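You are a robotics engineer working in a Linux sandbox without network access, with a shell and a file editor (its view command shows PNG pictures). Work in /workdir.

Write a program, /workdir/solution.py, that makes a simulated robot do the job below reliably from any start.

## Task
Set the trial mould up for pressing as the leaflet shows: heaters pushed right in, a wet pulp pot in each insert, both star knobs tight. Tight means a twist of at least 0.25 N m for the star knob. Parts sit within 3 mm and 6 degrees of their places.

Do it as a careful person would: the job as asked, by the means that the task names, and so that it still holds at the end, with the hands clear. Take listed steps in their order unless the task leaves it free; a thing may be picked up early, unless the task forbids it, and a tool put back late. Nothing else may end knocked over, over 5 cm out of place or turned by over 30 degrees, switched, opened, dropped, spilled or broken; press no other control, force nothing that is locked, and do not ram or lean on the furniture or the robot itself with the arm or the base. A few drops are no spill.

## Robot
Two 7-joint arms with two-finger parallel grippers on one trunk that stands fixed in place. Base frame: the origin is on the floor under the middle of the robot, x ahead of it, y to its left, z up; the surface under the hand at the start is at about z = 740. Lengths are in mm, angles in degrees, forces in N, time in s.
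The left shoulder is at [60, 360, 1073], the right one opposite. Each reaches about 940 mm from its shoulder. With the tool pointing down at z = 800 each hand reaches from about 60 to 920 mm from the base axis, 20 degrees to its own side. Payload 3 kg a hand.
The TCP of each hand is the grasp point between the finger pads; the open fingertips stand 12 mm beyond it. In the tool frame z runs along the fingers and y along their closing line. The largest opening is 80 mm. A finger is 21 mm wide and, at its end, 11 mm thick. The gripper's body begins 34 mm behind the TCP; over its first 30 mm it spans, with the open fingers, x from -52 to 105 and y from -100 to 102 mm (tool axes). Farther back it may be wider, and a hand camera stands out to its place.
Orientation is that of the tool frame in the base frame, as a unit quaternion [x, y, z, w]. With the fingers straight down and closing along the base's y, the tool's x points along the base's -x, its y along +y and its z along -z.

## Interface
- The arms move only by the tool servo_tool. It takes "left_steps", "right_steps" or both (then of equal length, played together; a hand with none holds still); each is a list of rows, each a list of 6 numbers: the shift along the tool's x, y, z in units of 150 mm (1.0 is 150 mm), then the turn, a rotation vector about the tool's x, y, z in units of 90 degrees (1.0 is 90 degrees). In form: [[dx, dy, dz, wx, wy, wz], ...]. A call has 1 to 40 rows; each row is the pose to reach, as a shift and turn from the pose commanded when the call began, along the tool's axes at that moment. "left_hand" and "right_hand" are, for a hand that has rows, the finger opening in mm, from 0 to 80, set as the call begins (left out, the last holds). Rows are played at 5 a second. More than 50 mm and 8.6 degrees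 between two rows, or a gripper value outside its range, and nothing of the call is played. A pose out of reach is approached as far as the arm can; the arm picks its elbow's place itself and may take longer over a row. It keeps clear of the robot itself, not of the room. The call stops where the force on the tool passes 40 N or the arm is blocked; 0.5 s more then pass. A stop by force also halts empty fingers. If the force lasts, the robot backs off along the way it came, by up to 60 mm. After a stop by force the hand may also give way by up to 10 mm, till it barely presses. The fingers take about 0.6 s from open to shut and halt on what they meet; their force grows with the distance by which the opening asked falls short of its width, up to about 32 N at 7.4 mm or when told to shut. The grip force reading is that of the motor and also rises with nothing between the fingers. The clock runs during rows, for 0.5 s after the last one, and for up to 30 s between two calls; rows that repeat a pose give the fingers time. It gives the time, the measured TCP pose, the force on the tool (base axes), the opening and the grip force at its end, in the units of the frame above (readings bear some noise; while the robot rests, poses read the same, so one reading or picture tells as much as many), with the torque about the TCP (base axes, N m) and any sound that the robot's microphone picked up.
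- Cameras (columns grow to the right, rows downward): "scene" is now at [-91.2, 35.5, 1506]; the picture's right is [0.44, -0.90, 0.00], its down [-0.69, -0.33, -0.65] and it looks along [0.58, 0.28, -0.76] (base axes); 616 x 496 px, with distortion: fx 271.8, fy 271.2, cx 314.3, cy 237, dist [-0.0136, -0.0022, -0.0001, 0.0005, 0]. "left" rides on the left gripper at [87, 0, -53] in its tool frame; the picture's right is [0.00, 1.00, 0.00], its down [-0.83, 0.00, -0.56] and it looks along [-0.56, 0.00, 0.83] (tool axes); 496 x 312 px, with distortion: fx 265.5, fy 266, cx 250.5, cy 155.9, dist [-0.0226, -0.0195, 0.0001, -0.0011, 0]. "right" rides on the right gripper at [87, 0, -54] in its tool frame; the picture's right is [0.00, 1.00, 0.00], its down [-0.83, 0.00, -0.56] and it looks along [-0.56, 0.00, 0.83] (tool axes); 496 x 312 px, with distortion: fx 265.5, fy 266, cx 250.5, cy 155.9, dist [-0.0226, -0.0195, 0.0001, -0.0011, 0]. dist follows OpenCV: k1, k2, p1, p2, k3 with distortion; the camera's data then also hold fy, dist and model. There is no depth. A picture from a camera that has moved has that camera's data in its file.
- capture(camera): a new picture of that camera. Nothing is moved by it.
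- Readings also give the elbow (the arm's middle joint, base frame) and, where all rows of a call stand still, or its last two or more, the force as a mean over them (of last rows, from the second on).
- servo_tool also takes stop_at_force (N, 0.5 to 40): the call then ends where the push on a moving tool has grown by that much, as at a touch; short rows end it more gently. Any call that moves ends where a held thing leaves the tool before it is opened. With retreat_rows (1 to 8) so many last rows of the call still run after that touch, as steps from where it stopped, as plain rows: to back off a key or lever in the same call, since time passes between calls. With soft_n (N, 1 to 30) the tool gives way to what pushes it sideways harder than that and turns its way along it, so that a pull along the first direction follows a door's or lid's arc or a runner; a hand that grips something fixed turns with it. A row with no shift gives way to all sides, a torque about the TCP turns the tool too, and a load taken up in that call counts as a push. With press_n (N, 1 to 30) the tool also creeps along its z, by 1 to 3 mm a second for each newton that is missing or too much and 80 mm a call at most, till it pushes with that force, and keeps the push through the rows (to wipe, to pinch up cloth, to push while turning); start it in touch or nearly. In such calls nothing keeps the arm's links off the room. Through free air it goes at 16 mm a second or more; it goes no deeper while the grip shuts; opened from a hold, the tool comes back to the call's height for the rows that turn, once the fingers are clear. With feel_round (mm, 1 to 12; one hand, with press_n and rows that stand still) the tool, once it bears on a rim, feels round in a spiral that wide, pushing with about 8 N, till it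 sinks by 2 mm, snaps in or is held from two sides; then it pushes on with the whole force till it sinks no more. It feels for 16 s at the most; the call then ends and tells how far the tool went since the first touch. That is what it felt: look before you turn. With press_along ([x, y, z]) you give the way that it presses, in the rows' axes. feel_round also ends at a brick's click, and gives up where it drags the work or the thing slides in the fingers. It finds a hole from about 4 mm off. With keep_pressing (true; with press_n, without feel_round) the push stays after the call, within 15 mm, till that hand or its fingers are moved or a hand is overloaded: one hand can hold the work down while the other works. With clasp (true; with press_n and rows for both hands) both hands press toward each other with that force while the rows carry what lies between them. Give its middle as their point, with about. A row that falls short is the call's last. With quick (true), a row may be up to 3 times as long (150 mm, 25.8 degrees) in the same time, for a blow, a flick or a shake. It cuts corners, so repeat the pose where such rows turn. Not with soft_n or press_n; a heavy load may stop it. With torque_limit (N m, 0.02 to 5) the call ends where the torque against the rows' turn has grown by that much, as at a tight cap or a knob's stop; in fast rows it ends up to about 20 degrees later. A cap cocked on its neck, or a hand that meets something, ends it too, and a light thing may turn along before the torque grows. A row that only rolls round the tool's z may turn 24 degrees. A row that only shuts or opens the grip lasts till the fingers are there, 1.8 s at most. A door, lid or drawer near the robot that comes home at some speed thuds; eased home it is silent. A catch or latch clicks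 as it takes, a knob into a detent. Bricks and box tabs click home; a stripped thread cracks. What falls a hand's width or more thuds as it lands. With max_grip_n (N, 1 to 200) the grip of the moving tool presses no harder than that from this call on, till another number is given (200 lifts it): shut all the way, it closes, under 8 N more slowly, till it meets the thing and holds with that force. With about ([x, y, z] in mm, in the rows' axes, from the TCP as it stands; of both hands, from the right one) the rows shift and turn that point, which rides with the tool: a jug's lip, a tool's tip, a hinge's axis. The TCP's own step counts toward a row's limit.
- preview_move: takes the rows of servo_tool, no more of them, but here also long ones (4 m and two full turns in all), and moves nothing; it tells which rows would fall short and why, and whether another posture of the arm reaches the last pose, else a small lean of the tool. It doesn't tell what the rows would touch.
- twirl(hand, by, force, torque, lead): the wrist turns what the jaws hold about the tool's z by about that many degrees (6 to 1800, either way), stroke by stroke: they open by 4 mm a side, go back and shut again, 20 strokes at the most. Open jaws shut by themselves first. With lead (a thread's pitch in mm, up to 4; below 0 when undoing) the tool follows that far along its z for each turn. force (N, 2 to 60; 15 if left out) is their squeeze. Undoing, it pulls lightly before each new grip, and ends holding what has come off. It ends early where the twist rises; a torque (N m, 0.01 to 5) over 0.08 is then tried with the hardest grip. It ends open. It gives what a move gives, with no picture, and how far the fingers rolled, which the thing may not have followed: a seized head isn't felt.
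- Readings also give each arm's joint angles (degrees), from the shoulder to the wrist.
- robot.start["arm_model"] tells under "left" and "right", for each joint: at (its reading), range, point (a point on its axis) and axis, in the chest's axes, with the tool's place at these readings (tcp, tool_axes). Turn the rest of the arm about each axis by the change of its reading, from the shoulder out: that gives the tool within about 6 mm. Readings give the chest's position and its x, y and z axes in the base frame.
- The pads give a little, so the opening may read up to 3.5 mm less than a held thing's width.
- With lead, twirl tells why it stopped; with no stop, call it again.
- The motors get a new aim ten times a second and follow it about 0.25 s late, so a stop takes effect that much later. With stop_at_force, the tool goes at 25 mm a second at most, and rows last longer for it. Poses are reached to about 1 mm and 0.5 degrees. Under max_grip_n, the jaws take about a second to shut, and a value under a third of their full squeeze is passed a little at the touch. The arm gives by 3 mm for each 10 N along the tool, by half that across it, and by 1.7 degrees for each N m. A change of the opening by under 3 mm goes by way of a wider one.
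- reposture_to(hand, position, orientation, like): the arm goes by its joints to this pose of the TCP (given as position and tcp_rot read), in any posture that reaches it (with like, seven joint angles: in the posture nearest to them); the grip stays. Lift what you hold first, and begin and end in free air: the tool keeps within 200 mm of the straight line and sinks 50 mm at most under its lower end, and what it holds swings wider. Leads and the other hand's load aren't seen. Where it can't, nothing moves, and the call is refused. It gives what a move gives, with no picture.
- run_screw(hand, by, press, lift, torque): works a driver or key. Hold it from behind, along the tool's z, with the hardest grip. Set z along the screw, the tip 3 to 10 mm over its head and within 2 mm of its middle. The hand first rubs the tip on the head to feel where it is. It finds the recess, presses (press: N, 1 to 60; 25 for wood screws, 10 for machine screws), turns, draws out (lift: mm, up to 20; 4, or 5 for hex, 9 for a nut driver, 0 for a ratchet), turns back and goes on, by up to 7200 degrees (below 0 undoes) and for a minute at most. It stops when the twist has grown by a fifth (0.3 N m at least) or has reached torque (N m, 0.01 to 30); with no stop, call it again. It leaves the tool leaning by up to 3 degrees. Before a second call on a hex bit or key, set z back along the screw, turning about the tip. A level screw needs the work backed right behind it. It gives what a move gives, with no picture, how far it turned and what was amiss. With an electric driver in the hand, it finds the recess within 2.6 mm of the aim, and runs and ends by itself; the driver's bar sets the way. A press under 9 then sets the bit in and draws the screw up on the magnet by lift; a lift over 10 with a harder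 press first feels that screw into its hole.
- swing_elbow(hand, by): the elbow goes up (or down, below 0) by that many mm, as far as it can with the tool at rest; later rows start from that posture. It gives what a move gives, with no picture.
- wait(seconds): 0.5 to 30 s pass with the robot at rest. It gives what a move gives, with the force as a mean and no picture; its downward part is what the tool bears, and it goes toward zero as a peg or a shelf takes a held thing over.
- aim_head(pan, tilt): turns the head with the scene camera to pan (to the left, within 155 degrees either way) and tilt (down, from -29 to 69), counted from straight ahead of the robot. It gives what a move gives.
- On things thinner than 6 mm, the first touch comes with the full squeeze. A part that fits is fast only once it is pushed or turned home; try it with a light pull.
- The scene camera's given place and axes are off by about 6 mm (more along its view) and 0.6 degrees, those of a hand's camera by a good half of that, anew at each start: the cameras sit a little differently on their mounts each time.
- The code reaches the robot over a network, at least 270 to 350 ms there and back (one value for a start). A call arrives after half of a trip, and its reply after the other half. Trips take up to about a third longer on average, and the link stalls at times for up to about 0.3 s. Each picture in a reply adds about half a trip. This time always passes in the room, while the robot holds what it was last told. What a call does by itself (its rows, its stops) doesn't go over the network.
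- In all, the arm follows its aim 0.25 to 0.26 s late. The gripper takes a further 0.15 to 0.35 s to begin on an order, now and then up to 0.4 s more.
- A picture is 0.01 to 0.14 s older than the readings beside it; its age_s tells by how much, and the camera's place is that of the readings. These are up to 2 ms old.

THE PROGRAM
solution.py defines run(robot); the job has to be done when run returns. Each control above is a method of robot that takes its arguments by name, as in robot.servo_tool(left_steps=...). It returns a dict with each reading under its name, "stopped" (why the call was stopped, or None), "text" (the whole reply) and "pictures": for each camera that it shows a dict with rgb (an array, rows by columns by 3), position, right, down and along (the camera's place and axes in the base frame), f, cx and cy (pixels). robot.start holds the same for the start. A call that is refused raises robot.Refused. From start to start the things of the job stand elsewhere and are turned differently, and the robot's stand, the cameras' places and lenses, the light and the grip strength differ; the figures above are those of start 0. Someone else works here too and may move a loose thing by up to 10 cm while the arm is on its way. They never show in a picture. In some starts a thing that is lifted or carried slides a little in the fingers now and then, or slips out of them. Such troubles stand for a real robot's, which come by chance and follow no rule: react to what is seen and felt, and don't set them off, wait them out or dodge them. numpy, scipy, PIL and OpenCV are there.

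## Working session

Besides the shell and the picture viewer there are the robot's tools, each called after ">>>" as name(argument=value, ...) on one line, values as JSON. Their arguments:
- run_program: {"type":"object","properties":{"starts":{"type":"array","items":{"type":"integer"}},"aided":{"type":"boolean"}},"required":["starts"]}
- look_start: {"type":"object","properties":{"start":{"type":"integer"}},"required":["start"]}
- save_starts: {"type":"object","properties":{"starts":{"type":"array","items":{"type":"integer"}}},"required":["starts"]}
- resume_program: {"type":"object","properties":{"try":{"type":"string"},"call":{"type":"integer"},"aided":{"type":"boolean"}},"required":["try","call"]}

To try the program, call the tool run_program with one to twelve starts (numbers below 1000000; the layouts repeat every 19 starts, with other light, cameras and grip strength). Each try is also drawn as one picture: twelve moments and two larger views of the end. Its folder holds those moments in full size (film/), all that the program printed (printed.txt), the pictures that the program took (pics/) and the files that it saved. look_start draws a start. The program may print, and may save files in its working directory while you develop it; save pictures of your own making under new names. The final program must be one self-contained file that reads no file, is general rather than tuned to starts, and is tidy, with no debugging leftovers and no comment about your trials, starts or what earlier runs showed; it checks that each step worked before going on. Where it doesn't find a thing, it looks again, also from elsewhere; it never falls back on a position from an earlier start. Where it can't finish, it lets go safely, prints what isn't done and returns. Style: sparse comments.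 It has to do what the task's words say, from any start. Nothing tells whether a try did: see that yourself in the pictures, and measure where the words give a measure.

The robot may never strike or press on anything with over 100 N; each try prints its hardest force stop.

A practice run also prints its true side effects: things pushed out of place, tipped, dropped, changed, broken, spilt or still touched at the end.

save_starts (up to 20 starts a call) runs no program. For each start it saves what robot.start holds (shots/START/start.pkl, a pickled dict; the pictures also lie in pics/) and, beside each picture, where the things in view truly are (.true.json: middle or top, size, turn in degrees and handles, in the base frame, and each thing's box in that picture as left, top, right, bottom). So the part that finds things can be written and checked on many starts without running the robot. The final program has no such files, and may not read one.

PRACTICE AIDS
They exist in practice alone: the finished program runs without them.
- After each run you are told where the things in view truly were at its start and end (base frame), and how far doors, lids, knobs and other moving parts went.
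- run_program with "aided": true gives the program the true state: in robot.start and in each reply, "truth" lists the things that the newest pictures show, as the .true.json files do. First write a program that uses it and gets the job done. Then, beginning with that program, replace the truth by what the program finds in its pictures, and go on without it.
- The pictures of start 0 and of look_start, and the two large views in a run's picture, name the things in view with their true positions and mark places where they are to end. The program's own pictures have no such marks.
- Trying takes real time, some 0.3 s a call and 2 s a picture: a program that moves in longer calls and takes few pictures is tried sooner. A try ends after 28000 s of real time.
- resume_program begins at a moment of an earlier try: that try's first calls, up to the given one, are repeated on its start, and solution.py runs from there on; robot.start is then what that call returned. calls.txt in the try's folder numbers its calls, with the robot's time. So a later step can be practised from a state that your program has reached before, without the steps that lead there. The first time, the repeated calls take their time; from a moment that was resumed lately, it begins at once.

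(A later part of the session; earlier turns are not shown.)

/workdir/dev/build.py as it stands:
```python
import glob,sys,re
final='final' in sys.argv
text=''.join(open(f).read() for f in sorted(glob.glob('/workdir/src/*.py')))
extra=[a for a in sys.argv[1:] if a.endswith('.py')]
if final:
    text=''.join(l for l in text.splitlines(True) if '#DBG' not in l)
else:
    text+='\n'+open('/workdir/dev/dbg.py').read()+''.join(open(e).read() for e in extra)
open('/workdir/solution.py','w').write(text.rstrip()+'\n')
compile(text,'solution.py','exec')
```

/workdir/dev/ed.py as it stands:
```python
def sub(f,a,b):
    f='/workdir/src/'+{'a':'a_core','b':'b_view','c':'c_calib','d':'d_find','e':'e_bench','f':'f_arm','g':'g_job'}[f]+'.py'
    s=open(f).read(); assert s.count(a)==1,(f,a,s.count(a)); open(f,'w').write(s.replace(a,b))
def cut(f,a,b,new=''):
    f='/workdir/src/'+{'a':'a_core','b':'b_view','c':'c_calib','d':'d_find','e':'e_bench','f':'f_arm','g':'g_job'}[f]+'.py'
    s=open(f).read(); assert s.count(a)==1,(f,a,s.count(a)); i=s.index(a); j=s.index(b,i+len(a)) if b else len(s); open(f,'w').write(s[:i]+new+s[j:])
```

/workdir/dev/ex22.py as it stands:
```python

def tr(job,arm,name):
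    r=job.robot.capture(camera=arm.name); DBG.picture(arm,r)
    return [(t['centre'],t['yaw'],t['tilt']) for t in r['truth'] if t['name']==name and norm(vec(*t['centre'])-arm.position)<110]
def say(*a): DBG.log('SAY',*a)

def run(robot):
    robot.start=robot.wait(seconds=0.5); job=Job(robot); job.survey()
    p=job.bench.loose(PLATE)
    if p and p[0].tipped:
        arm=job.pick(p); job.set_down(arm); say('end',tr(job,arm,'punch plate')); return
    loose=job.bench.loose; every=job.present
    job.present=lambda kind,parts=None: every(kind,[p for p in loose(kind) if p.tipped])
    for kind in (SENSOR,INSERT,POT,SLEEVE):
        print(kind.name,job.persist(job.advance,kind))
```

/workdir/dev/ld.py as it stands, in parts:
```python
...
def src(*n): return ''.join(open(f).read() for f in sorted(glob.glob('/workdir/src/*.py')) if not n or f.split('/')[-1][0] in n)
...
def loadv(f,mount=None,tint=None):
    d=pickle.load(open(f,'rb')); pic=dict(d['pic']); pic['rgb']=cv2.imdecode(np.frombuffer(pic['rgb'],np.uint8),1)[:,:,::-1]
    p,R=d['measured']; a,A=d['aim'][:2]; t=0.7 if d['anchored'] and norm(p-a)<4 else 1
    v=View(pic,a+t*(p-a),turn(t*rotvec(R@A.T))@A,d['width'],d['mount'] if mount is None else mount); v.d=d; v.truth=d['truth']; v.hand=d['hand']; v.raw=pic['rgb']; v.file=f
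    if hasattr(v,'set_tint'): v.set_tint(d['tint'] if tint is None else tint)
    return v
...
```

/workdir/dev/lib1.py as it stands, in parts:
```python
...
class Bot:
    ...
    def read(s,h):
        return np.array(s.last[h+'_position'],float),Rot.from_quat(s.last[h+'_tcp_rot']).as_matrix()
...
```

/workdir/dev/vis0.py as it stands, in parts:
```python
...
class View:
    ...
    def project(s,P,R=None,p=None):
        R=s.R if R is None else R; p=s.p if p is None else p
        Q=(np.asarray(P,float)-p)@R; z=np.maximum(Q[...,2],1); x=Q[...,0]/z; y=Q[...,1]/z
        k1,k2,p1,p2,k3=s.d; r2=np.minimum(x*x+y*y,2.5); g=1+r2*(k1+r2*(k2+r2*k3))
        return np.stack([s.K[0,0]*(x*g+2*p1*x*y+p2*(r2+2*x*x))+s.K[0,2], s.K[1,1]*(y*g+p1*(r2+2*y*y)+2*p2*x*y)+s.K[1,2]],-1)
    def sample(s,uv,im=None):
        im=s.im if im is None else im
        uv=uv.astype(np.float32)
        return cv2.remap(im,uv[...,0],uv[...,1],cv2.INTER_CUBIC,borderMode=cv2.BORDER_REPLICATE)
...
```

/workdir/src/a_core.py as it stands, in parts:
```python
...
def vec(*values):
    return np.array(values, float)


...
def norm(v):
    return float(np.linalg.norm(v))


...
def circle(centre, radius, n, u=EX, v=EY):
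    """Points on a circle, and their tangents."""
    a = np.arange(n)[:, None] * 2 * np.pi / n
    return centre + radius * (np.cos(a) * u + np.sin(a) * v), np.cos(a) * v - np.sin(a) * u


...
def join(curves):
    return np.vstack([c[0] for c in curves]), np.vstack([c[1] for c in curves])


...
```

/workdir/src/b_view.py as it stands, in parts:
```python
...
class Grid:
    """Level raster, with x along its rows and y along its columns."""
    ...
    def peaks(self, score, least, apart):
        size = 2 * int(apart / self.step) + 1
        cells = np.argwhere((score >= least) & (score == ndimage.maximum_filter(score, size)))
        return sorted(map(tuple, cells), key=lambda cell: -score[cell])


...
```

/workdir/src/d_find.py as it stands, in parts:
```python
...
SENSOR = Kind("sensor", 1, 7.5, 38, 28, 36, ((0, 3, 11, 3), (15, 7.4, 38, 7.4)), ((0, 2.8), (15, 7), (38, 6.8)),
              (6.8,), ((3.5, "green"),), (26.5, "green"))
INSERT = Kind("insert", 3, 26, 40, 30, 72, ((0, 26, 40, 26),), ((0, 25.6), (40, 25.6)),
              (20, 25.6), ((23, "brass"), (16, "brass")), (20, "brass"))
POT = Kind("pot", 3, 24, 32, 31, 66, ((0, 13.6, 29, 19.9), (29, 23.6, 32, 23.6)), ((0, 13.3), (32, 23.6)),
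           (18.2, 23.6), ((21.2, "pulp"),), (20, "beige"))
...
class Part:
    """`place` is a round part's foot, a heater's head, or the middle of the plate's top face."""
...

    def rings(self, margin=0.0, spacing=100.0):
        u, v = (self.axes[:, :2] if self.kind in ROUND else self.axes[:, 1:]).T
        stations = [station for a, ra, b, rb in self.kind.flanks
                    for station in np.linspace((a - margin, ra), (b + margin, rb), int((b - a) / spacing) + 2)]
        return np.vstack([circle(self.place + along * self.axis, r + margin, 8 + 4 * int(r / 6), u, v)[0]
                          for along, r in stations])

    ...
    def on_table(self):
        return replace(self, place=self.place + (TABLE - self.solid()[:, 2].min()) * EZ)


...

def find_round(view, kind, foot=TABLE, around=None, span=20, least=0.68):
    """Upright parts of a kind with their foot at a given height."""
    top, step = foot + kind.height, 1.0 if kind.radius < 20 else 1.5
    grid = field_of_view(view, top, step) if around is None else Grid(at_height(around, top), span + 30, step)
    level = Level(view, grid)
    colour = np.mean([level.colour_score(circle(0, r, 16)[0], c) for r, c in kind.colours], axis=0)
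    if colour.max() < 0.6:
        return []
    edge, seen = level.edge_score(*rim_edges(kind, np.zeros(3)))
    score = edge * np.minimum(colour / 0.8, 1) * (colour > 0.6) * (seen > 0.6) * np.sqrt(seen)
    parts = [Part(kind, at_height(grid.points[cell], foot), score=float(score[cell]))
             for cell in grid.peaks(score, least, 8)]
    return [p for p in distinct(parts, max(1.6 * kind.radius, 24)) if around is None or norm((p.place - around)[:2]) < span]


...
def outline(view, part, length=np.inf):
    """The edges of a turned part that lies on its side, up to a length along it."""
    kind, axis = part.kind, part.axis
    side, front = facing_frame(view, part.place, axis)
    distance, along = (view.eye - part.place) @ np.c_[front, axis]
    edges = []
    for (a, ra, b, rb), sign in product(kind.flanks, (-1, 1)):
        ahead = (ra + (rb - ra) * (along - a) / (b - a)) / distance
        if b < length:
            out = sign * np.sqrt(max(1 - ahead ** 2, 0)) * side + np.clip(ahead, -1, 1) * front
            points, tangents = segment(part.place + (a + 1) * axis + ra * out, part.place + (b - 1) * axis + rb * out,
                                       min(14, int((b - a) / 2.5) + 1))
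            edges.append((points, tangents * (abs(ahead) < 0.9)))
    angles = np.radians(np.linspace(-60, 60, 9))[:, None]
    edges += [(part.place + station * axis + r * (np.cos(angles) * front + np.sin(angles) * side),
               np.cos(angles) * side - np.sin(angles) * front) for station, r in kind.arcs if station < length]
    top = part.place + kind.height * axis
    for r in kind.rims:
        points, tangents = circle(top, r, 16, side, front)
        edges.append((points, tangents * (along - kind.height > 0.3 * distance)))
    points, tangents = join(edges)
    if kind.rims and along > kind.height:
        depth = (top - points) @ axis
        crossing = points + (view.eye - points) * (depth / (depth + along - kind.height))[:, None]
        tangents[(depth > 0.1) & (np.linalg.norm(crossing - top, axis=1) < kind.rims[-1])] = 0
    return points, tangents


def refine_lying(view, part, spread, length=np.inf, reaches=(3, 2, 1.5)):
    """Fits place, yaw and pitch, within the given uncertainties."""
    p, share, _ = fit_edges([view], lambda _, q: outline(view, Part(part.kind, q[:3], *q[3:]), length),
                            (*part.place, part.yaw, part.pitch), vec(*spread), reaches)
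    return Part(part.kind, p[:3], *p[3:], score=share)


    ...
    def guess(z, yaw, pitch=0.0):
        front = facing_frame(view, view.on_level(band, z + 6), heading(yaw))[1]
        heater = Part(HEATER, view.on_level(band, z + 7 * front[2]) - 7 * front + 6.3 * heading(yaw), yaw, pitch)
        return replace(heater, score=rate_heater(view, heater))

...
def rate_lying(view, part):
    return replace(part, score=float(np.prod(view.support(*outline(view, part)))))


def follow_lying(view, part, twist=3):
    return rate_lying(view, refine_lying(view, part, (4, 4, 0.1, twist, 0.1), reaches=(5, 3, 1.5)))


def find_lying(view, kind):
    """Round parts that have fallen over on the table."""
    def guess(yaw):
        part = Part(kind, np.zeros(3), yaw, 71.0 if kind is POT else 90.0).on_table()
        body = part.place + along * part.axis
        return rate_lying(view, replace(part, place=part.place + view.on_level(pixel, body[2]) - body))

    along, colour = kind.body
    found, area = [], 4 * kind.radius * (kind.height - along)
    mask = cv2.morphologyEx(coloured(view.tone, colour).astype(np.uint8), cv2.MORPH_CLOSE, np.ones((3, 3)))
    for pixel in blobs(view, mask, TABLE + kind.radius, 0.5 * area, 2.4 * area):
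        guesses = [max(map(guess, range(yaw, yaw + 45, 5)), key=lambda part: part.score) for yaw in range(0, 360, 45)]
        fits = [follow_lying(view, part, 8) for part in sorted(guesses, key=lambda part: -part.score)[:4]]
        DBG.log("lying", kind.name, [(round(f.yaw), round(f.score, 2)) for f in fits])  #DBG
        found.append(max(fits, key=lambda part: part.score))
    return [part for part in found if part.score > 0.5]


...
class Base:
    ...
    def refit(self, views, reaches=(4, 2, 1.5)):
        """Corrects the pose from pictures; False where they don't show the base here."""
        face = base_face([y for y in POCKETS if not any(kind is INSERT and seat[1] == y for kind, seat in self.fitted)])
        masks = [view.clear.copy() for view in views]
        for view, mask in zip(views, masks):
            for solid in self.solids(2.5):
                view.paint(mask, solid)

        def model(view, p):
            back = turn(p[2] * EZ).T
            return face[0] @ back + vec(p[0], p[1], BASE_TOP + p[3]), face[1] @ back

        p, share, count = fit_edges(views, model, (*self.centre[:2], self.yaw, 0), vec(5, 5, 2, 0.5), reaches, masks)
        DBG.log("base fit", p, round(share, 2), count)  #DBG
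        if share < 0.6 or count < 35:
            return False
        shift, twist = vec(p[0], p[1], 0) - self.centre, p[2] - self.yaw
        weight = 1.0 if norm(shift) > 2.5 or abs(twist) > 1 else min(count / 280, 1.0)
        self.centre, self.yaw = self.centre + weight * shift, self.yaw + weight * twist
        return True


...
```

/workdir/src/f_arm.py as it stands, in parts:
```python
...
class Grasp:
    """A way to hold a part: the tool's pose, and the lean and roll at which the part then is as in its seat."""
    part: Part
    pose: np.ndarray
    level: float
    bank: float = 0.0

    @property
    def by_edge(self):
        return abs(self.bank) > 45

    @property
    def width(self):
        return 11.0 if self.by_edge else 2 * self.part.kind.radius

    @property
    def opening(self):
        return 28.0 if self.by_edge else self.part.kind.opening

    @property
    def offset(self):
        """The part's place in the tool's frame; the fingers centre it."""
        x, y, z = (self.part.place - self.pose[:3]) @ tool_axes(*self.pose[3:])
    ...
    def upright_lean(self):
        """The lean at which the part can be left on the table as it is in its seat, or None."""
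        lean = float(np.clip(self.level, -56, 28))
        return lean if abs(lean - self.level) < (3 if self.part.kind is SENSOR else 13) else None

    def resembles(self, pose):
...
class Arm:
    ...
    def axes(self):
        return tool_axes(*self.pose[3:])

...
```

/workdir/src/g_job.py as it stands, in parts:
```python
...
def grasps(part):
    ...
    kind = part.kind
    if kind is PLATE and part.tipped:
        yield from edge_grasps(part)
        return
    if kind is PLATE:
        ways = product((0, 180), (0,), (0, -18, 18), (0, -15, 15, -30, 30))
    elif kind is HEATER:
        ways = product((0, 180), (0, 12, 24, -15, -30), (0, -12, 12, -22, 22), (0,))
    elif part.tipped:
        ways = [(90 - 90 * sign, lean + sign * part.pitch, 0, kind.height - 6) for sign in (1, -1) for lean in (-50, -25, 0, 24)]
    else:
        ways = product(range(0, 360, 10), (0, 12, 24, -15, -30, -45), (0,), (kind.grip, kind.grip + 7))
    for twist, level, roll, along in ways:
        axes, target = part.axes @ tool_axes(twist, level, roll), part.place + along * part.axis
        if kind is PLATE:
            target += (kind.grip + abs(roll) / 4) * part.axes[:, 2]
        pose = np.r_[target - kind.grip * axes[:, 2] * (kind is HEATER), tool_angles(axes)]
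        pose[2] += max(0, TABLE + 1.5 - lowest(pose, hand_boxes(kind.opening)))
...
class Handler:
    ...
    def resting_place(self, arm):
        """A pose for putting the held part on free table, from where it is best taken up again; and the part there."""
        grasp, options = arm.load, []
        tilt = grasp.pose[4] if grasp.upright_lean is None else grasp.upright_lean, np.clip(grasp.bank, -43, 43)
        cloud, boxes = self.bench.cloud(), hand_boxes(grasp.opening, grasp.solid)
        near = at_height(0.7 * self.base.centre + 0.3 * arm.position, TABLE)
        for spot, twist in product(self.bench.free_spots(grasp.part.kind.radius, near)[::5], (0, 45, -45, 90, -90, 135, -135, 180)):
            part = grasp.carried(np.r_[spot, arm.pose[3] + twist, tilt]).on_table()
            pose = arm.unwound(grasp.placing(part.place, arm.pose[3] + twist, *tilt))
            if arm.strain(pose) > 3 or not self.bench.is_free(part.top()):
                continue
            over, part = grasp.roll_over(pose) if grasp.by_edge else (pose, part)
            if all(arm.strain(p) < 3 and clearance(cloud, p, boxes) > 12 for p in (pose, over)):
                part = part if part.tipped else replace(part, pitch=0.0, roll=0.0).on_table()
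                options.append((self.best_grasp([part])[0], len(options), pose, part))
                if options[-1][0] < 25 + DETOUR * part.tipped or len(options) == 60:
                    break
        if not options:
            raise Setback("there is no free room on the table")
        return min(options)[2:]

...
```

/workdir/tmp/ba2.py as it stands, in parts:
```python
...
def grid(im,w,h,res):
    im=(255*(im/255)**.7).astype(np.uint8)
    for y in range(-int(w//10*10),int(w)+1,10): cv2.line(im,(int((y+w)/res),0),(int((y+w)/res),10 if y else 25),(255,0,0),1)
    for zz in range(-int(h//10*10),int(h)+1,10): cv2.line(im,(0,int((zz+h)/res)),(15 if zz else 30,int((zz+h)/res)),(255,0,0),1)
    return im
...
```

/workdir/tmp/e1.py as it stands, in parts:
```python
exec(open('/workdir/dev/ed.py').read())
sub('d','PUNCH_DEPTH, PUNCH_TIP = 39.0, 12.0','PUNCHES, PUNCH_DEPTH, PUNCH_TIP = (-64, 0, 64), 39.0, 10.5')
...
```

View /workdir/tmp/m.png

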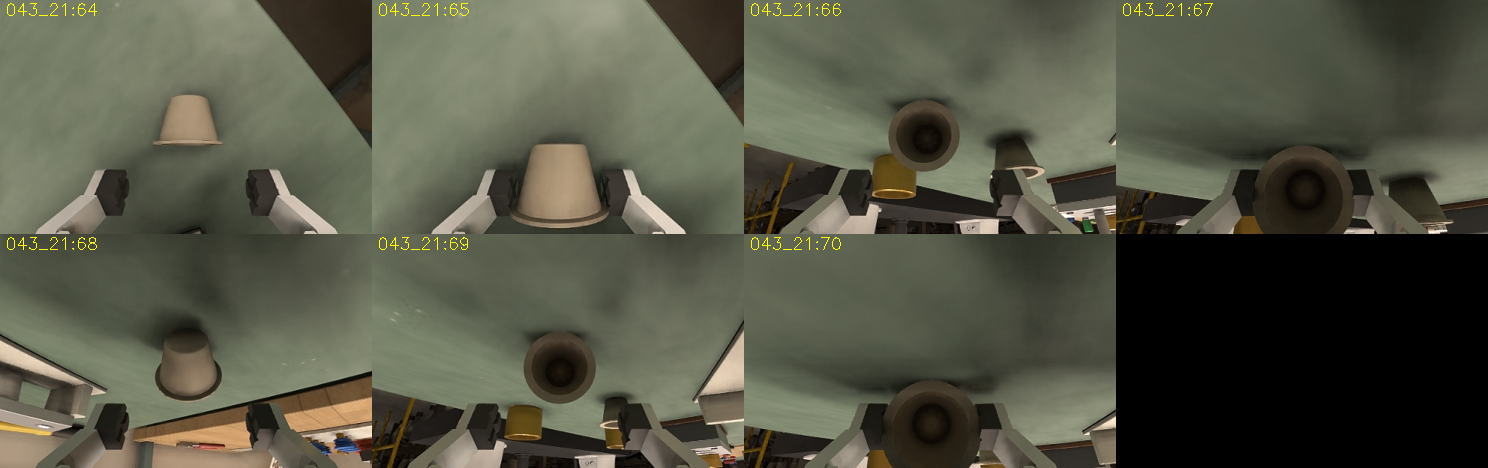

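```bash
cd /workdir; for d in runs/02[0-9]_* runs/04*; do [ -f $d/log.txt ] && echo -n "$(grep -m1 'base fit' $d/log.txt | awk '{print $(NF-1)"/"$NF}') "; done; echo; cat runs/0[2-4]*/log.txt | grep 'base fit' | awk '$(NF-1)<0.7{print $0}' | sort | uniq | head -40
cat > tmp/e.py <<'EOF'
exec(open('/workdir/dev/ed.py').read())
sub('d','''    def rings(self, margin=0.0, spacing=100.0):''','''    @property
    def upside_down(self):
        return self.axes[2, 2] < -0.7

    def end_for_end(self):
        return replace(self, place=self.place + self.kind.height * self.axis, yaw=self.yaw + 180, pitch=180 - self.pitch)

    def rings(self, margin=0.0, spacing=100.0):''')
sub('d','''def find_round(view, kind''','''def hollow(view, insert):
    """Whether a picture shows the cavity in an insert's top, and not its closed foot."""
    top = insert.place + INSERT.height * insert.axis
    rings = (circle(top, r, 24, *insert.axes[:, :2].T)[0] for r in (23, 17))
    rim, wall = (view.sample(view.tone, view.project(ring))[:, 0] for ring in rings)
    return np.median(abs(rim - wall)) > 0.13


def find_round(view, kind''')
sub('d','''             for cell in grid.peaks(score, least, 8)]
''','''             for cell in grid.peaks(score, least, 8)]
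    parts = [part for part in parts if kind is not INSERT or hollow(view, part)]
''')
cut('d','''    top = part.place + kind.height * axis
    for r in kind.rims:''','''def refine_lying''','''    points, tangents = join(edges)
    ends = (part.place + kind.height * axis, axis, kind.rims), (part.place, -axis, kind.arcs[0][1:])
    for end, out, radii in ends if kind.rims else ():
        height, depth = (view.eye - end) @ out, (end - points) @ out
        if height > 0:
            crossing = points + (view.eye - points) * (depth / (depth + height))[:, None]
            tangents[(depth > 0.1) & (np.linalg.norm(crossing - end, axis=1) < radii[-1])] = 0
        ring, around = join([circle(end, r, 16, side, front) for r in radii])
        points, tangents = join([(points, tangents), (ring, around * (height > 0.3 * distance))])
    return points, tangents


''')
cut('d','''def follow_lying(''','''def find_lying''','''def follow_lying(view, part, twist=3):
    """A fallen part as a picture shows it near where it is thought to be."""
    nearby = (rate_lying(view, replace(part, place=place)) for place in Grid(part.place, 6, 2).points.reshape(-1, 3))
    part = refine_lying(view, max(nearby, key=lambda other: other.score), (4, 4, 0.1, twist, 0.1), reaches=(4, 2.5, 1.5))
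    slant = (view.eye - part.middle) @ part.axis / norm(view.eye - part.middle)
    if part.kind is INSERT and abs(slant) > 0.38:
        facing = part if slant > 0 else part.end_for_end()
        part = facing if hollow(view, facing) else facing.end_for_end()
    return rate_lying(view, part)


''')
sub('d','''    def guess(yaw):
        part = Part(kind, np.zeros(3), yaw, 71.0 if kind is POT else 90.0).on_table()
''','''    def guess(yaw, pitch=71.0 if kind is POT else 90.0):
        part = Part(kind, np.zeros(3), yaw, pitch).on_table()
''')
sub('d','''        fits = [follow_lying(view, part, 8) for part in sorted(guesses, key=lambda part: -part.score)[:4]]
''','''        guesses = sorted(guesses, key=lambda part: -part.score)[:4] + [guess(0, 180)] * (kind is INSERT)
        fits = [follow_lying(view, part, 8) for part in guesses]
''')
sub('f','''        """The lean at which the part can be left on the table as it is in its seat, or None."""
        lean = float(np.clip(self.level, -56, 28))
        return lean if abs(lean - self.level) < (3 if self.part.kind is SENSOR else 13) else None
''','''        """The lean at which the part can be left upright on the table (or on its side, if upside down), or None."""
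        wanted = self.level - np.copysign(90, self.level) * self.part.upside_down
        lean = float(np.clip(wanted, -56, 28))
        return lean if abs(lean - wanted) < (3 if self.part.kind is SENSOR else 13) else None
''')
sub('g','''    elif part.tipped:
        ways = [(90''','''    elif part.upside_down:
        ways = product(range(0, 360, 20), (130, -156), (0,), (10,))
    elif part.tipped:
        ways = [(90''')
sub('g','''                part = part if part.tipped else replace(part, pitch=0.0, roll=0.0).on_table()
''','''                pitch = np.clip(part.pitch, -90, 90) * part.tipped
                part = replace(part, pitch=pitch, roll=0.0).on_table()
''')
EOF
python3 tmp/e.py; cat > tmp/l6.py <<'EOF'
exec(open('/workdir/dev/ld.py').read()); exec(src())
np.set_printoptions(precision=1,suppress=True,linewidth=200)
for n in (19,21,23,24,25,26,27,28,30,31,48,50,51,52,58,60):
    v=loadv(f'runs/043_start21/v{n:03d}.pkl'); t0=time.time()
    ts=[(t['centre'],t['tilt']) for t in v.truth if t['name']=='cavity insert' and t['tilt']>50]
    print(n,ts,'L',[(p.middle,round(p.yaw%360),round(p.pitch),round(p.score,2)) for p in find_lying(v,INSERT)],'U',[(p.middle,round(p.score,2)) for p in find_round(v,INSERT)],round(time.time()-t0,1))
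for n in (64,66,68,69):
    v=loadv(f'runs/043_start21/v{n:03d}.pkl'); t0=time.time()
    ts=[(t['centre'],t['tilt']) for t in v.truth if t['name']=='wet pulp pot' and t['tilt']>50]
    print(n,ts,'L',[(p.middle,round(p.yaw%360),round(p.pitch),round(p.score,2)) for p in find_lying(v,POT)],round(time.time()-t0,1))
v=loadv(f'runs/043_start21/v066.pkl'); p=follow_lying(v,Part(POT,vec(535.19,542.05,752.87),46.88,71)); print(p.middle,p.yaw,p.score)
EOF
python3 tmp/l6.py
```

```text
0.7/458 0.89/628 0.82/572 0.88/550 0.84/554 0.9/635 0.92/576 0.87/637 0.8/586 0.68/464 0.73/443 0.8/510 0.85/514 0.77/544 0.73/457 0.7/518 0.73/449 0.91/556   0.81/563 0.85/514 0.77/466 0.73/442 0.92/653 0.69/453 0.78/475 0.92/564 0.87/650 0.85/546 0.88/547 0.81/498 0.85/604 0.59/389 
base fit [504.1  199.97   0.08   0.33] 0.69 453
base fit [505.71 199.66   0.13   0.06] 0.59 389
base fit [505.77 199.66   0.15   0.  ] 0.59 388
base fit [554.55 249.44  -0.03   0.93] 0.68 109
base fit [554.86 249.68   0.17  -0.28] 0.68 464
base fit [555.19 200.54   0.03   0.  ] 0.0 0
base fit [555.28 249.15  -0.01   0.  ] 0.0 0
base fit [604.43 199.66   0.11  -0.4 ] 0.66 488
base fit [604.61 199.82   0.04  -0.27] 0.69 511
base fit [605.06 150.59   0.29  -0.79] 0.67 419
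base fit [605.85 200.51   0.06   0.31] 0.67 457
19 [([768.0, 62.0, 766.0], 90)] L [(array([766.7,  62.1, 765.9]), 190, 90, 0.88)] U [] 2.6
21 [([638.0, -73.0, 766.0], 90)] L [] U [] 2.8
23 [([712.0, -192.0, 760.0], 180)] L [(array([ 712.3, -191.4,  760. ]), 0, 180, 0.89)] U [] 2.5
24 [([712.0, -192.0, 760.0], 180)] L [(array([ 711.8, -191.2,  760. ]), 360, 180, 0.94)] U [] 1.8
25 [([712.0, -192.0, 760.0], 180)] L [(array([ 713.4, -194.3,  760. ]), 360, 180, 0.93)] U [] 1.8
26 [([712.0, -192.0, 760.0], 180)] L [(array([ 711.9, -192.9,  760. ]), 360, 180, 0.98)] U [] 1.6
27 [([712.0, -192.0, 760.0], 180)] L [(array([ 714.9, -193.3,  760. ]), 0, 180, 0.9)] U [] 1.7
28 [([712.0, -192.0, 760.0], 180)] L [(array([ 714., -191.,  760.]), 0, 180, 0.97)] U [] 4.1
30 [([613.0, -49.0, 766.0], 90)] L [(array([611.4, -48.4, 766. ]), 131, 90, 0.84)] U [] 2.6
31 [([613.0, -49.0, 766.0], 90)] L [(array([613.4, -47.9, 765.9]), 131, 90, 0.93)] U [] 2.8
48 [([711.0, -124.0, 766.0], 90)] L [(array([ 712. , -122.7,  766. ]), 87, 90, 0.91)] U [] 2.9
50 [([760.0, -416.0, 760.0], 180)] L [(array([ 759.5, -414.8,  760. ]), 0, 180, 0.88)] U [] 2.9
51 [([760.0, -416.0, 760.0], 180)] L [(array([ 760. , -415.6,  760. ]), 0, 180, 0.95)] U [] 2.4
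52 [([760.0, -416.0, 760.0], 180)] L [(array([ 760.2, -414.6,  760. ]), 360, 180, 0.91)] U [(array([ 761.3, -419. ,  760. ]), 0.71)] 2.6
58 [([638.0, -98.0, 760.0], 180)] L [(array([640.4, -98.1, 760. ]), 0, 180, 0.76)] U [] 2.9
60 [([638.0, -98.0, 760.0], 180)] L [(array([639. , -97.8, 760. ]), 0, 180, 0.85)] U [(array([641.1, -95.7, 760. ]), 0.71)] 3.0
64 [([656.0, 673.0, 758.0], 71)] L [(array([655.8, 673.7, 758.1]), 317, 71, 0.81)] 3.9
66 [([543.0, 555.0, 758.0], 71)] L [(array([548.2, 556.2, 758.1]), 77, 71, 0.57)] 5.1
68 [([595.0, 602.0, 758.0], 71)] L [(array([593.1, 600.6, 758.1]), 50, 71, 0.69)] 4.9
69 [([595.0, 602.0, 758.0], 71)] L [(array([597.6, 600.4, 758.1]), 76, 71, 0.59)] 4.8
[543.  556.2 758.1] 47.02226078339655 0.8448542616964101
```

```bash
cd /workdir; cat > tmp/e.py <<'EOF'
exec(open('/workdir/dev/ed.py').read())
sub('d','if share < 0.6 or count < 35:','if share < (0.6 if len(views) == 1 else 0.5) or count < 35:')
EOF
python3 tmp/e.py; python3 dev/build.py dev/ex22.py
```

```text
(no output)
```

>>> resume_program(try="029_start26", call=108, aided=true)

```text
start 26: the program ran to its end; ended at 671 s after 160 calls; force stops 0; side effects: none; picture: runs/045_start26/film.png
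truly, at the start (base frame, mm): cartridge heater middle [416.0, -25.0, 764.0], turned -94.0 degrees; cavity insert middle [366.0, 368.0, 760.0], turned -52.0 degrees; wet pulp pot middle [482.0, 402.0, 756.0], turned -38.0 degrees; cartridge heater middle [412.0, -83.0, 764.0], turned -94.0 degrees; cavity insert middle [317.0, 496.0, 760.0], turned 169.0 degrees; wet pulp pot middle [484.0, 518.0, 756.0], turned -130.0 degrees; cartridge heater middle [408.0, -141.0, 764.0], turned -94.0 degrees; cavity insert middle [328.0, 665.0, 760.0], turned 110.0 degrees; wet pulp pot middle [455.0, 651.0, 756.0], turned 34.0 degrees; heat sensor middle [518.0, -148.0, 759.0], turned -56.0 degrees; punch plate middle [648.0, 469.0, 760.0], turned -90.0 degrees; stop sleeve middle [354.0, 213.0, 758.0], turned 177.0 degrees; stop sleeve middle [318.0, 49.0, 758.0], turned 36.0 degrees; star knob middle [464.0, -240.0, 749.0], turned 122.0 degrees; star knob middle [574.0, -266.0, 749.0], turned -178.0 degrees; mould base middle [505.0, 200.0, 794.0], turned -90.0 degrees
truly, at the end (base frame, mm): cartridge heater middle [416.0, -25.0, 764.0], turned -94.0 degrees; cavity insert middle [366.0, 368.0, 760.0], turned -52.0 degrees; wet pulp pot middle [482.0, 402.0, 756.0], turned -38.0 degrees; cartridge heater middle [412.0, -83.0, 764.0], turned -94.0 degrees; cavity insert middle [505.0, 137.0, 800.0], turned 91.0 degrees; wet pulp pot middle [484.0, 518.0, 756.0], turned -130.0 degrees; cartridge heater middle [408.0, -141.0, 764.0], turned -94.0 degrees; cavity insert middle [328.0, 665.0, 760.0], turned 110.0 degrees; wet pulp pot middle [505.0, 136.0, 810.0], turned -21.0 degrees; heat sensor middle [466.0, 168.0, 800.0], turned 134.0 degrees; punch plate middle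 [648.0, 469.0, 760.0], turned -90.0 degrees; stop sleeve middle [354.0, 213.0, 758.0], turned 177.0 degrees; stop sleeve middle [505.0, 90.0, 810.0], turned 134.0 degrees; star knob middle [464.0, -240.0, 749.0], turned 122.0 degrees; star knob middle [574.0, -266.0, 749.0], turned -178.0 degrees; mould base middle [505.0, 200.0, 794.0], turned -90.0 degrees
sensor None
insert None
pot None
sleeve None
```

```bash
cd /workdir; cp -r src old/src_045; python3 dev/build.py
```

```text
(no output)
```

>>> run_program(starts=[76,77,78,79,80,82], aided=true)

```text
start 76: the program ran to its end; ended at 1041 s after 297 calls; force stops 0; side effects: none; picture: runs/046_start76/film.png
truly, at the start (base frame, mm): cartridge heater middle [463.0, 112.0, 764.0], turned -87.0 degrees; cavity insert middle [333.0, 572.0, 760.0], turned 122.0 degrees; wet pulp pot middle [496.0, 511.0, 756.0], turned 90.0 degrees; cartridge heater middle [466.0, 55.0, 764.0], turned -87.0 degrees; cavity insert middle [416.0, 480.0, 760.0], turned -67.0 degrees; wet pulp pot middle [544.0, 593.0, 756.0], turned -66.0 degrees; cartridge heater middle [469.0, -3.0, 764.0], turned -87.0 degrees; cavity insert middle [381.0, 656.0, 760.0], turned -101.0 degrees; wet pulp pot middle [495.0, 688.0, 756.0], turned -79.0 degrees; heat sensor middle [548.0, 97.0, 759.0], turned 91.0 degrees; punch plate middle [697.0, 591.0, 760.0], turned -90.0 degrees; stop sleeve middle [603.0, 134.0, 758.0], turned -39.0 degrees; stop sleeve middle [359.0, 182.0, 758.0], turned -174.0 degrees; star knob middle [748.0, -56.0, 749.0], turned 158.0 degrees; star knob middle [571.0, -83.0, 749.0], turned 114.0 degrees; white heater cradle middle [469.0, 55.0, 752.0], turned -87.0 degrees
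truly, at the end (base frame, mm): cartridge heater middle [527.0, 364.0, 764.0], turned -90.0 degrees; cavity insert middle [555.0, 236.0, 800.0], turned 123.0 degrees; wet pulp pot middle [555.0, 236.0, 810.0], turned 90.0 degrees; cartridge heater middle [527.0, 300.0, 764.0], turned -90.0 degrees; cavity insert middle [555.0, 364.0, 800.0], turned -127.0 degrees; wet pulp pot middle [555.0, 364.0, 810.0], turned -126.0 degrees; cartridge heater middle [527.0, 236.0, 764.0], turned -90.0 degrees; cavity insert middle [555.0, 300.0, 800.0], turned -101.0 degrees; wet pulp pot middle [555.0, 300.0, 810.0], turned -77.0 degrees; heat sensor middle [516.0, 268.0, 800.0], turned -39.0 degrees; punch plate middle [555.0, 300.0, 818.0], turned -90.0 degrees; stop sleeve middle [555.0, 410.0, 810.0], turned 91.0 degrees; stop sleeve middle [555.0, 190.0, 810.0], turned -174.0 degrees; star knob middle [555.0, 410.0, 846.0], turned -3.0 degrees; star knob middle [555.0, 190.0, 846.0], turned 128.0 degrees; white plate rest middle [620.0, 600.0, 758.0], turned -90.0 degrees
The mould is set up for pressing.

start 77: the program ran to its end; ended at 1389 s after 432 calls; force stops 0; side effects: none; picture: runs/046_start77/film.png
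truly, at the start (base frame, mm): cartridge heater middle [536.0, -7.0, 764.0], turned -55.0 degrees; cavity insert middle [461.0, 432.0, 760.0], turned -23.0 degrees; wet pulp pot middle [475.0, 312.0, 756.0], turned -50.0 degrees; cartridge heater middle [569.0, -55.0, 764.0], turned -55.0 degrees; cavity insert middle [460.0, 507.0, 760.0], turned -90.0 degrees; wet pulp pot middle [571.0, 420.0, 756.0], turned -58.0 degrees; cartridge heater middle [603.0, -102.0, 764.0], turned -55.0 degrees; cavity insert middle [431.0, 596.0, 760.0], turned -33.0 degrees; wet pulp pot middle [552.0, 627.0, 756.0], turned -67.0 degrees; heat sensor middle [432.0, 161.0, 759.0], turned 98.0 degrees; punch plate middle [630.0, 637.0, 758.0], turned -82.0 degrees; stop sleeve middle [494.0, 167.0, 758.0], turned 18.0 degrees; stop sleeve middle [741.0, -95.0, 758.0], turned 96.0 degrees; star knob middle [574.0, -259.0, 749.0], turned -144.0 degrees; star knob middle [827.0, -118.0, 749.0], turned -69.0 degrees; mould base middle [605.0, 200.0, 794.0], turned -90.0 degrees
truly, at the end (base frame, mm): cartridge heater middle [577.0, 264.0, 764.0], turned -90.0 degrees; cavity insert middle [605.0, 135.0, 800.0], turned -25.0 degrees; wet pulp pot middle [605.0, 264.0, 810.0], turned -102.0 degrees; cartridge heater middle [577.0, 200.0, 764.0], turned -90.0 degrees; cavity insert middle [605.0, 264.0, 800.0], turned -141.0 degrees; wet pulp pot middle [605.0, 135.0, 810.0], turned -58.0 degrees; cartridge heater middle [577.0, 136.0, 764.0], turned -90.0 degrees; cavity insert middle [605.0, 200.0, 800.0], turned -33.0 degrees; wet pulp pot middle [605.0, 200.0, 810.0], turned -28.0 degrees; heat sensor middle [566.0, 168.0, 800.0], turned 99.0 degrees; punch plate middle [605.0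, 200.0, 818.0], turned -90.0 degrees; stop sleeve middle [605.0, 90.0, 810.0], turned -11.0 degrees; stop sleeve middle [605.0, 310.0, 810.0], turned -48.0 degrees; star knob middle [605.0, 90.0, 846.0], turned -136.0 degrees; star knob middle [605.0, 310.0, 846.0], turned -50.0 degrees; white sensor block middle [495.0, -210.0, 749.0], turned -90.0 degrees
342 SB the insert doesn't go home
The mould is set up for pressing.

start 78: the program ran to its end; ended at 1292 s after 337 calls; force stops 0; side effects: none; picture: runs/046_start78/film.png
truly, at the start (base frame, mm): cartridge heater middle [482.0, -78.0, 764.0], turned -96.0 degrees; cavity insert middle [491.0, 305.0, 760.0], turned 119.0 degrees; wet pulp pot middle [465.0, 191.0, 756.0], turned 164.0 degrees; cartridge heater middle [476.0, -135.0, 764.0], turned -96.0 degrees; cavity insert middle [443.0, 507.0, 760.0], turned 170.0 degrees; wet pulp pot middle [569.0, 461.0, 756.0], turned -20.0 degrees; cartridge heater middle [470.0, -193.0, 764.0], turned -96.0 degrees; cavity insert middle [480.0, 597.0, 760.0], turned 169.0 degrees; wet pulp pot middle [601.0, 576.0, 756.0], turned -80.0 degrees; heat sensor middle [733.0, -219.0, 759.0], turned 54.0 degrees; punch plate middle [746.0, 460.0, 763.0], turned 86.0 degrees; stop sleeve middle [459.0, -318.0, 758.0], turned 75.0 degrees; stop sleeve middle [648.0, -73.0, 758.0], turned 118.0 degrees; star knob middle [635.0, -363.0, 749.0], turned -147.0 degrees; star knob middle [766.0, -272.0, 749.0], turned -149.0 degrees; white sensor block middle [495.0, -260.0, 749.0], turned -90.0 degrees
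truly, at the end (base frame, mm): cartridge heater middle [577.0, 214.0, 764.0], turned -90.0 degrees; cavity insert middle [605.0, 150.0, 800.0], turned 102.0 degrees; wet pulp pot middle [605.0, 214.0, 810.0], turned 165.0 degrees; cartridge heater middle [577.0, 150.0, 764.0], turned -90.0 degrees; cavity insert middle [605.0, 215.0, 800.0], turned 170.0 degrees; wet pulp pot middle [605.0, 85.0, 810.0], turned -20.0 degrees; cartridge heater middle [577.0, 86.0, 764.0], turned -90.0 degrees; cavity insert middle [605.0, 86.0, 800.0], turned 169.0 degrees; wet pulp pot middle [605.0, 150.0, 810.0], turned -79.0 degrees; heat sensor middle [566.0, 118.0, 800.0], turned 54.0 degrees; punch plate middle [605.0, 150.0, 818.0], turned 90.0 degrees; stop sleeve middle [605.0, 40.0, 810.0], turned 75.0 degrees; stop sleeve middle [605.0, 260.0, 810.0], turned 160.0 degrees; star knob middle [605.0, 40.0, 846.0], turned -157.0 degrees; star knob middle [605.0, 260.0, 846.0], turned 62.0 degrees; white sensor block middle [495.0, -260.0, 749.0], turned -90.0 degrees
The mould is set up for pressing.

start 79: the program ran to its end; ended at 1173 s after 360 calls; force stops 0; side effects: none; picture: runs/046_start79/film.png
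truly, at the start (base frame, mm): cartridge heater middle [483.0, -67.0, 764.0], turned -78.0 degrees; cavity insert middle [481.0, 272.0, 760.0], turned -104.0 degrees; wet pulp pot middle [582.0, 384.0, 756.0], turned -113.0 degrees; cartridge heater middle [495.0, -124.0, 764.0], turned -78.0 degrees; cavity insert middle [446.0, 394.0, 760.0], turned -72.0 degrees; wet pulp pot middle [559.0, 462.0, 756.0], turned -91.0 degrees; cartridge heater middle [507.0, -180.0, 764.0], turned -78.0 degrees; cavity insert middle [421.0, 474.0, 760.0], turned -80.0 degrees; wet pulp pot middle [547.0, 538.0, 756.0], turned -68.0 degrees; heat sensor middle [743.0, -175.0, 759.0], turned 164.0 degrees; punch plate middle [640.0, 647.0, 760.0], turned -10.0 degrees; stop sleeve middle [519.0, 13.0, 758.0], turned -99.0 degrees; stop sleeve middle [393.0, -63.0, 758.0], turned -131.0 degrees; star knob middle [625.0, -294.0, 749.0], turned -106.0 degrees; star knob middle [671.0, -103.0, 749.0], turned -169.0 degrees; white sensor block middle [495.0, -260.0, 749.0], turned -90.0 degrees
truly, at the end (base frame, mm): cartridge heater middle [577.0, 214.0, 764.0], turned -90.0 degrees; cavity insert middle [605.0, 214.0, 800.0], turned 11.0 degrees; wet pulp pot middle [605.0, 215.0, 810.0], turned -75.0 degrees; cartridge heater middle [577.0, 150.0, 764.0], turned -90.0 degrees; cavity insert middle [605.0, 150.0, 800.0], turned -73.0 degrees; wet pulp pot middle [605.0, 86.0, 810.0], turned -95.0 degrees; cartridge heater middle [577.0, 86.0, 764.0], turned -90.0 degrees; cavity insert middle [605.0, 86.0, 800.0], turned -81.0 degrees; wet pulp pot middle [605.0, 150.0, 810.0], turned -68.0 degrees; heat sensor middle [566.0, 118.0, 800.0], turned 84.0 degrees; punch plate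 middle [605.0, 150.0, 818.0], turned -90.0 degrees; stop sleeve middle [605.0, 260.0, 810.0], turned 132.0 degrees; stop sleeve middle [605.0, 40.0, 810.0], turned 178.0 degrees; star knob middle [605.0, 40.0, 846.0], turned -91.0 degrees; star knob middle [605.0, 260.0, 846.0], turned 152.0 degrees; white sensor block middle [495.0, -260.0, 749.0], turned -90.0 degrees
613 SB the punch plate doesn't go home
The mould is set up for pressing.

start 80: the program ran to its end; ended at 1290 s after 407 calls; force stops 0; side effects: none; picture: runs/046_start80/film.png
truly, at the start (base frame, mm): cartridge heater middle [334.0, -52.0, 764.0], turned -91.0 degrees; cavity insert middle [377.0, 169.0, 760.0], turned -6.0 degrees; wet pulp pot middle [455.0, 282.0, 756.0], turned 93.0 degrees; cartridge heater middle [333.0, -110.0, 764.0], turned -91.0 degrees; cavity insert middle [347.0, 388.0, 760.0], turned 98.0 degrees; wet pulp pot middle [421.0, 483.0, 756.0], turned -14.0 degrees; cartridge heater middle [332.0, -168.0, 764.0], turned -91.0 degrees; cavity insert middle [301.0, 504.0, 760.0], turned 98.0 degrees; wet pulp pot middle [416.0, 564.0, 756.0], turned 102.0 degrees; heat sensor middle [311.0, -315.0, 759.0], turned 165.0 degrees; punch plate middle [634.0, 348.0, 760.0], turned 95.0 degrees; stop sleeve middle [545.0, -125.0, 758.0], turned 19.0 degrees; stop sleeve middle [627.0, 60.0, 758.0], turned -86.0 degrees; star knob middle [482.0, -271.0, 749.0], turned 137.0 degrees; star knob middle [654.0, -217.0, 749.0], turned -7.0 degrees; white sensor block middle [395.0, -310.0, 749.0], turned -90.0 degrees
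truly, at the end (base frame, mm): cartridge heater middle [477.0, 164.0, 764.0], turned -90.0 degrees; cavity insert middle [505.0, 37.0, 800.0], turned -51.0 degrees; wet pulp pot middle [505.0, 36.0, 810.0], turned 83.0 degrees; cartridge heater middle [477.0, 100.0, 764.0], turned -90.0 degrees; cavity insert middle [505.0, 100.0, 800.0], turned 98.0 degrees; wet pulp pot middle [505.0, 99.0, 810.0], turned -14.0 degrees; cartridge heater middle [477.0, 36.0, 764.0], turned -90.0 degrees; cavity insert middle [505.0, 164.0, 800.0], turned 101.0 degrees; wet pulp pot middle [505.0, 164.0, 810.0], turned 102.0 degrees; heat sensor middle [466.0, 68.0, 800.0], turned 166.0 degrees; punch plate middle [505.0, 100.0, 818.0], turned 90.0 degrees; stop sleeve middle [505.0, -10.0, 810.0], turned 19.0 degrees; stop sleeve middle [504.0, 210.0, 810.0], turned -176.0 degrees; star knob middle [505.0, -10.0, 846.0], turned -45.0 degrees; star knob middle [505.0, 210.0, 846.0], turned 41.0 degrees; white sensor block middle [395.0, -310.0, 749.0], turned -90.0 degrees
160 SB the heater slipped from the fingers
990 SB the star knob slipped from the fingers
The mould is set up for pressing.

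start 82: the program crashed; ended at 1544 s after 586 calls; force stops 0; side effects: none; picture: runs/046_start82/film.png
truly, at the start (base frame, mm): cartridge heater middle [444.0, 146.0, 764.0], turned -76.0 degrees; cavity insert middle [419.0, 540.0, 760.0], turned -98.0 degrees; wet pulp pot middle [496.0, 412.0, 756.0], turned 144.0 degrees; cartridge heater middle [457.0, 89.0, 764.0], turned -76.0 degrees; cavity insert middle [478.0, 690.0, 760.0], turned 175.0 degrees; wet pulp pot middle [578.0, 707.0, 756.0], turned 32.0 degrees; cartridge heater middle [471.0, 33.0, 764.0], turned -76.0 degrees; cavity insert middle [425.0, 789.0, 760.0], turned -55.0 degrees; wet pulp pot middle [612.0, 794.0, 756.0], turned 64.0 degrees; heat sensor middle [758.0, -111.0, 759.0], turned -64.0 degrees; punch plate middle [721.0, 687.0, 767.0], turned -86.0 degrees; stop sleeve middle [788.0, 339.0, 758.0], turned 169.0 degrees; stop sleeve middle [472.0, -159.0, 758.0], turned -33.0 degrees; star knob middle [644.0, -19.0, 749.0], turned 81.0 degrees; star knob middle [748.0, 42.0, 749.0], turned 50.0 degrees; white sensor block middle [495.0, -60.0, 749.0], turned -90.0 degrees
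truly, at the end (base frame, mm): cartridge heater middle [577.0, 350.0, 764.0], turned -90.0 degrees; cavity insert middle [605.0, 286.0, 800.0], turned -99.0 degrees; wet pulp pot middle [605.0, 413.0, 810.0], turned -126.0 degrees; cartridge heater middle [577.0, 286.0, 764.0], turned -90.0 degrees; cavity insert middle [605.0, 350.0, 800.0], turned 175.0 degrees; wet pulp pot middle [604.0, 286.0, 810.0], turned 32.0 degrees; cartridge heater middle [577.0, 414.0, 764.0], turned -90.0 degrees; cavity insert middle [605.0, 414.0, 800.0], turned -56.0 degrees; wet pulp pot middle [604.0, 350.0, 810.0], turned 64.0 degrees; heat sensor middle [566.0, 318.0, 800.0], turned -24.0 degrees; punch plate middle [721.0, 687.0, 767.0], turned -86.0 degrees; stop sleeve middle [762.0, 374.0, 753.0], turned -150.0 degrees; stop sleeve middle [605.0, 240.0, 810.0], turned -45.0 degrees; star knob middle [644.0, -19.0, 749.0], turned 81.0 degrees; star knob middle [748.0, 42.0, 749.0], turned 50.0 degrees; mould base middle [605.0, 350.0, 794.0], turned -90.0 degrees
258 SB the sensor isn't where it was
357 SB the sensor isn't where it was
463 SB the sensor isn't where it was
567 SB the sensor isn't where it was
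966 SB the sleeve slipped from the fingers
1100 SB the sleeve slipped from the fingers
1189 SB the sleeve is out of reach
1276 SB the sleeve is out of reach
1361 SB the sleeve is out of reach
1451 SB the sleeve is out of reach
1543 SB the sleeve is out of reach
Traceback (most recent call last):
  File "solution.py", line 1774, in persist
    return step(*arguments, again)
  File "solution.py", line 1745, in advance
    arm = self.fit_heater(seat) if kind is HEATER else self.fit_knob() if kind is KNOB else self.fit_upright(kind)
                                                                                            ~~~~~~~~~~~~~~~~^^^^^^
  File "solution.py", line 1672, in fit_upright
    arm, home = self.present(kind)
                ~~~~~~~~~~~~^^^^^^
  File "solution.py", line 1576, in present
    arm = self.fetch(parts)
  File "solution.py", line 1529, in fetch
    arm = self.pick(parts)
  File "solution.py", line 1464, in pick
    raise Setback(f"the {parts[0].kind.name} is out of reach")
<run_path>.Setback: the sleeve is out of reach

During handling of the above exception, another exception occurred:

Traceback (most recent call last):
  File "solution.py", line 1785, in run
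    trouble = job.persist(job.advance, kind)
  File "solution.py", line 1777, in persist
    DBG.setback(setback)  #DBG
    ~~~~~~~~~~~^^^^^^^^^
  File "solution.py", line 1817, in setback
    if s.budget<0: raise RuntimeError('dev budget')
                   ^^^^^^^^^^^^^^^^^^^^^^^^^^^^^^^^
RuntimeError: dev budget
```

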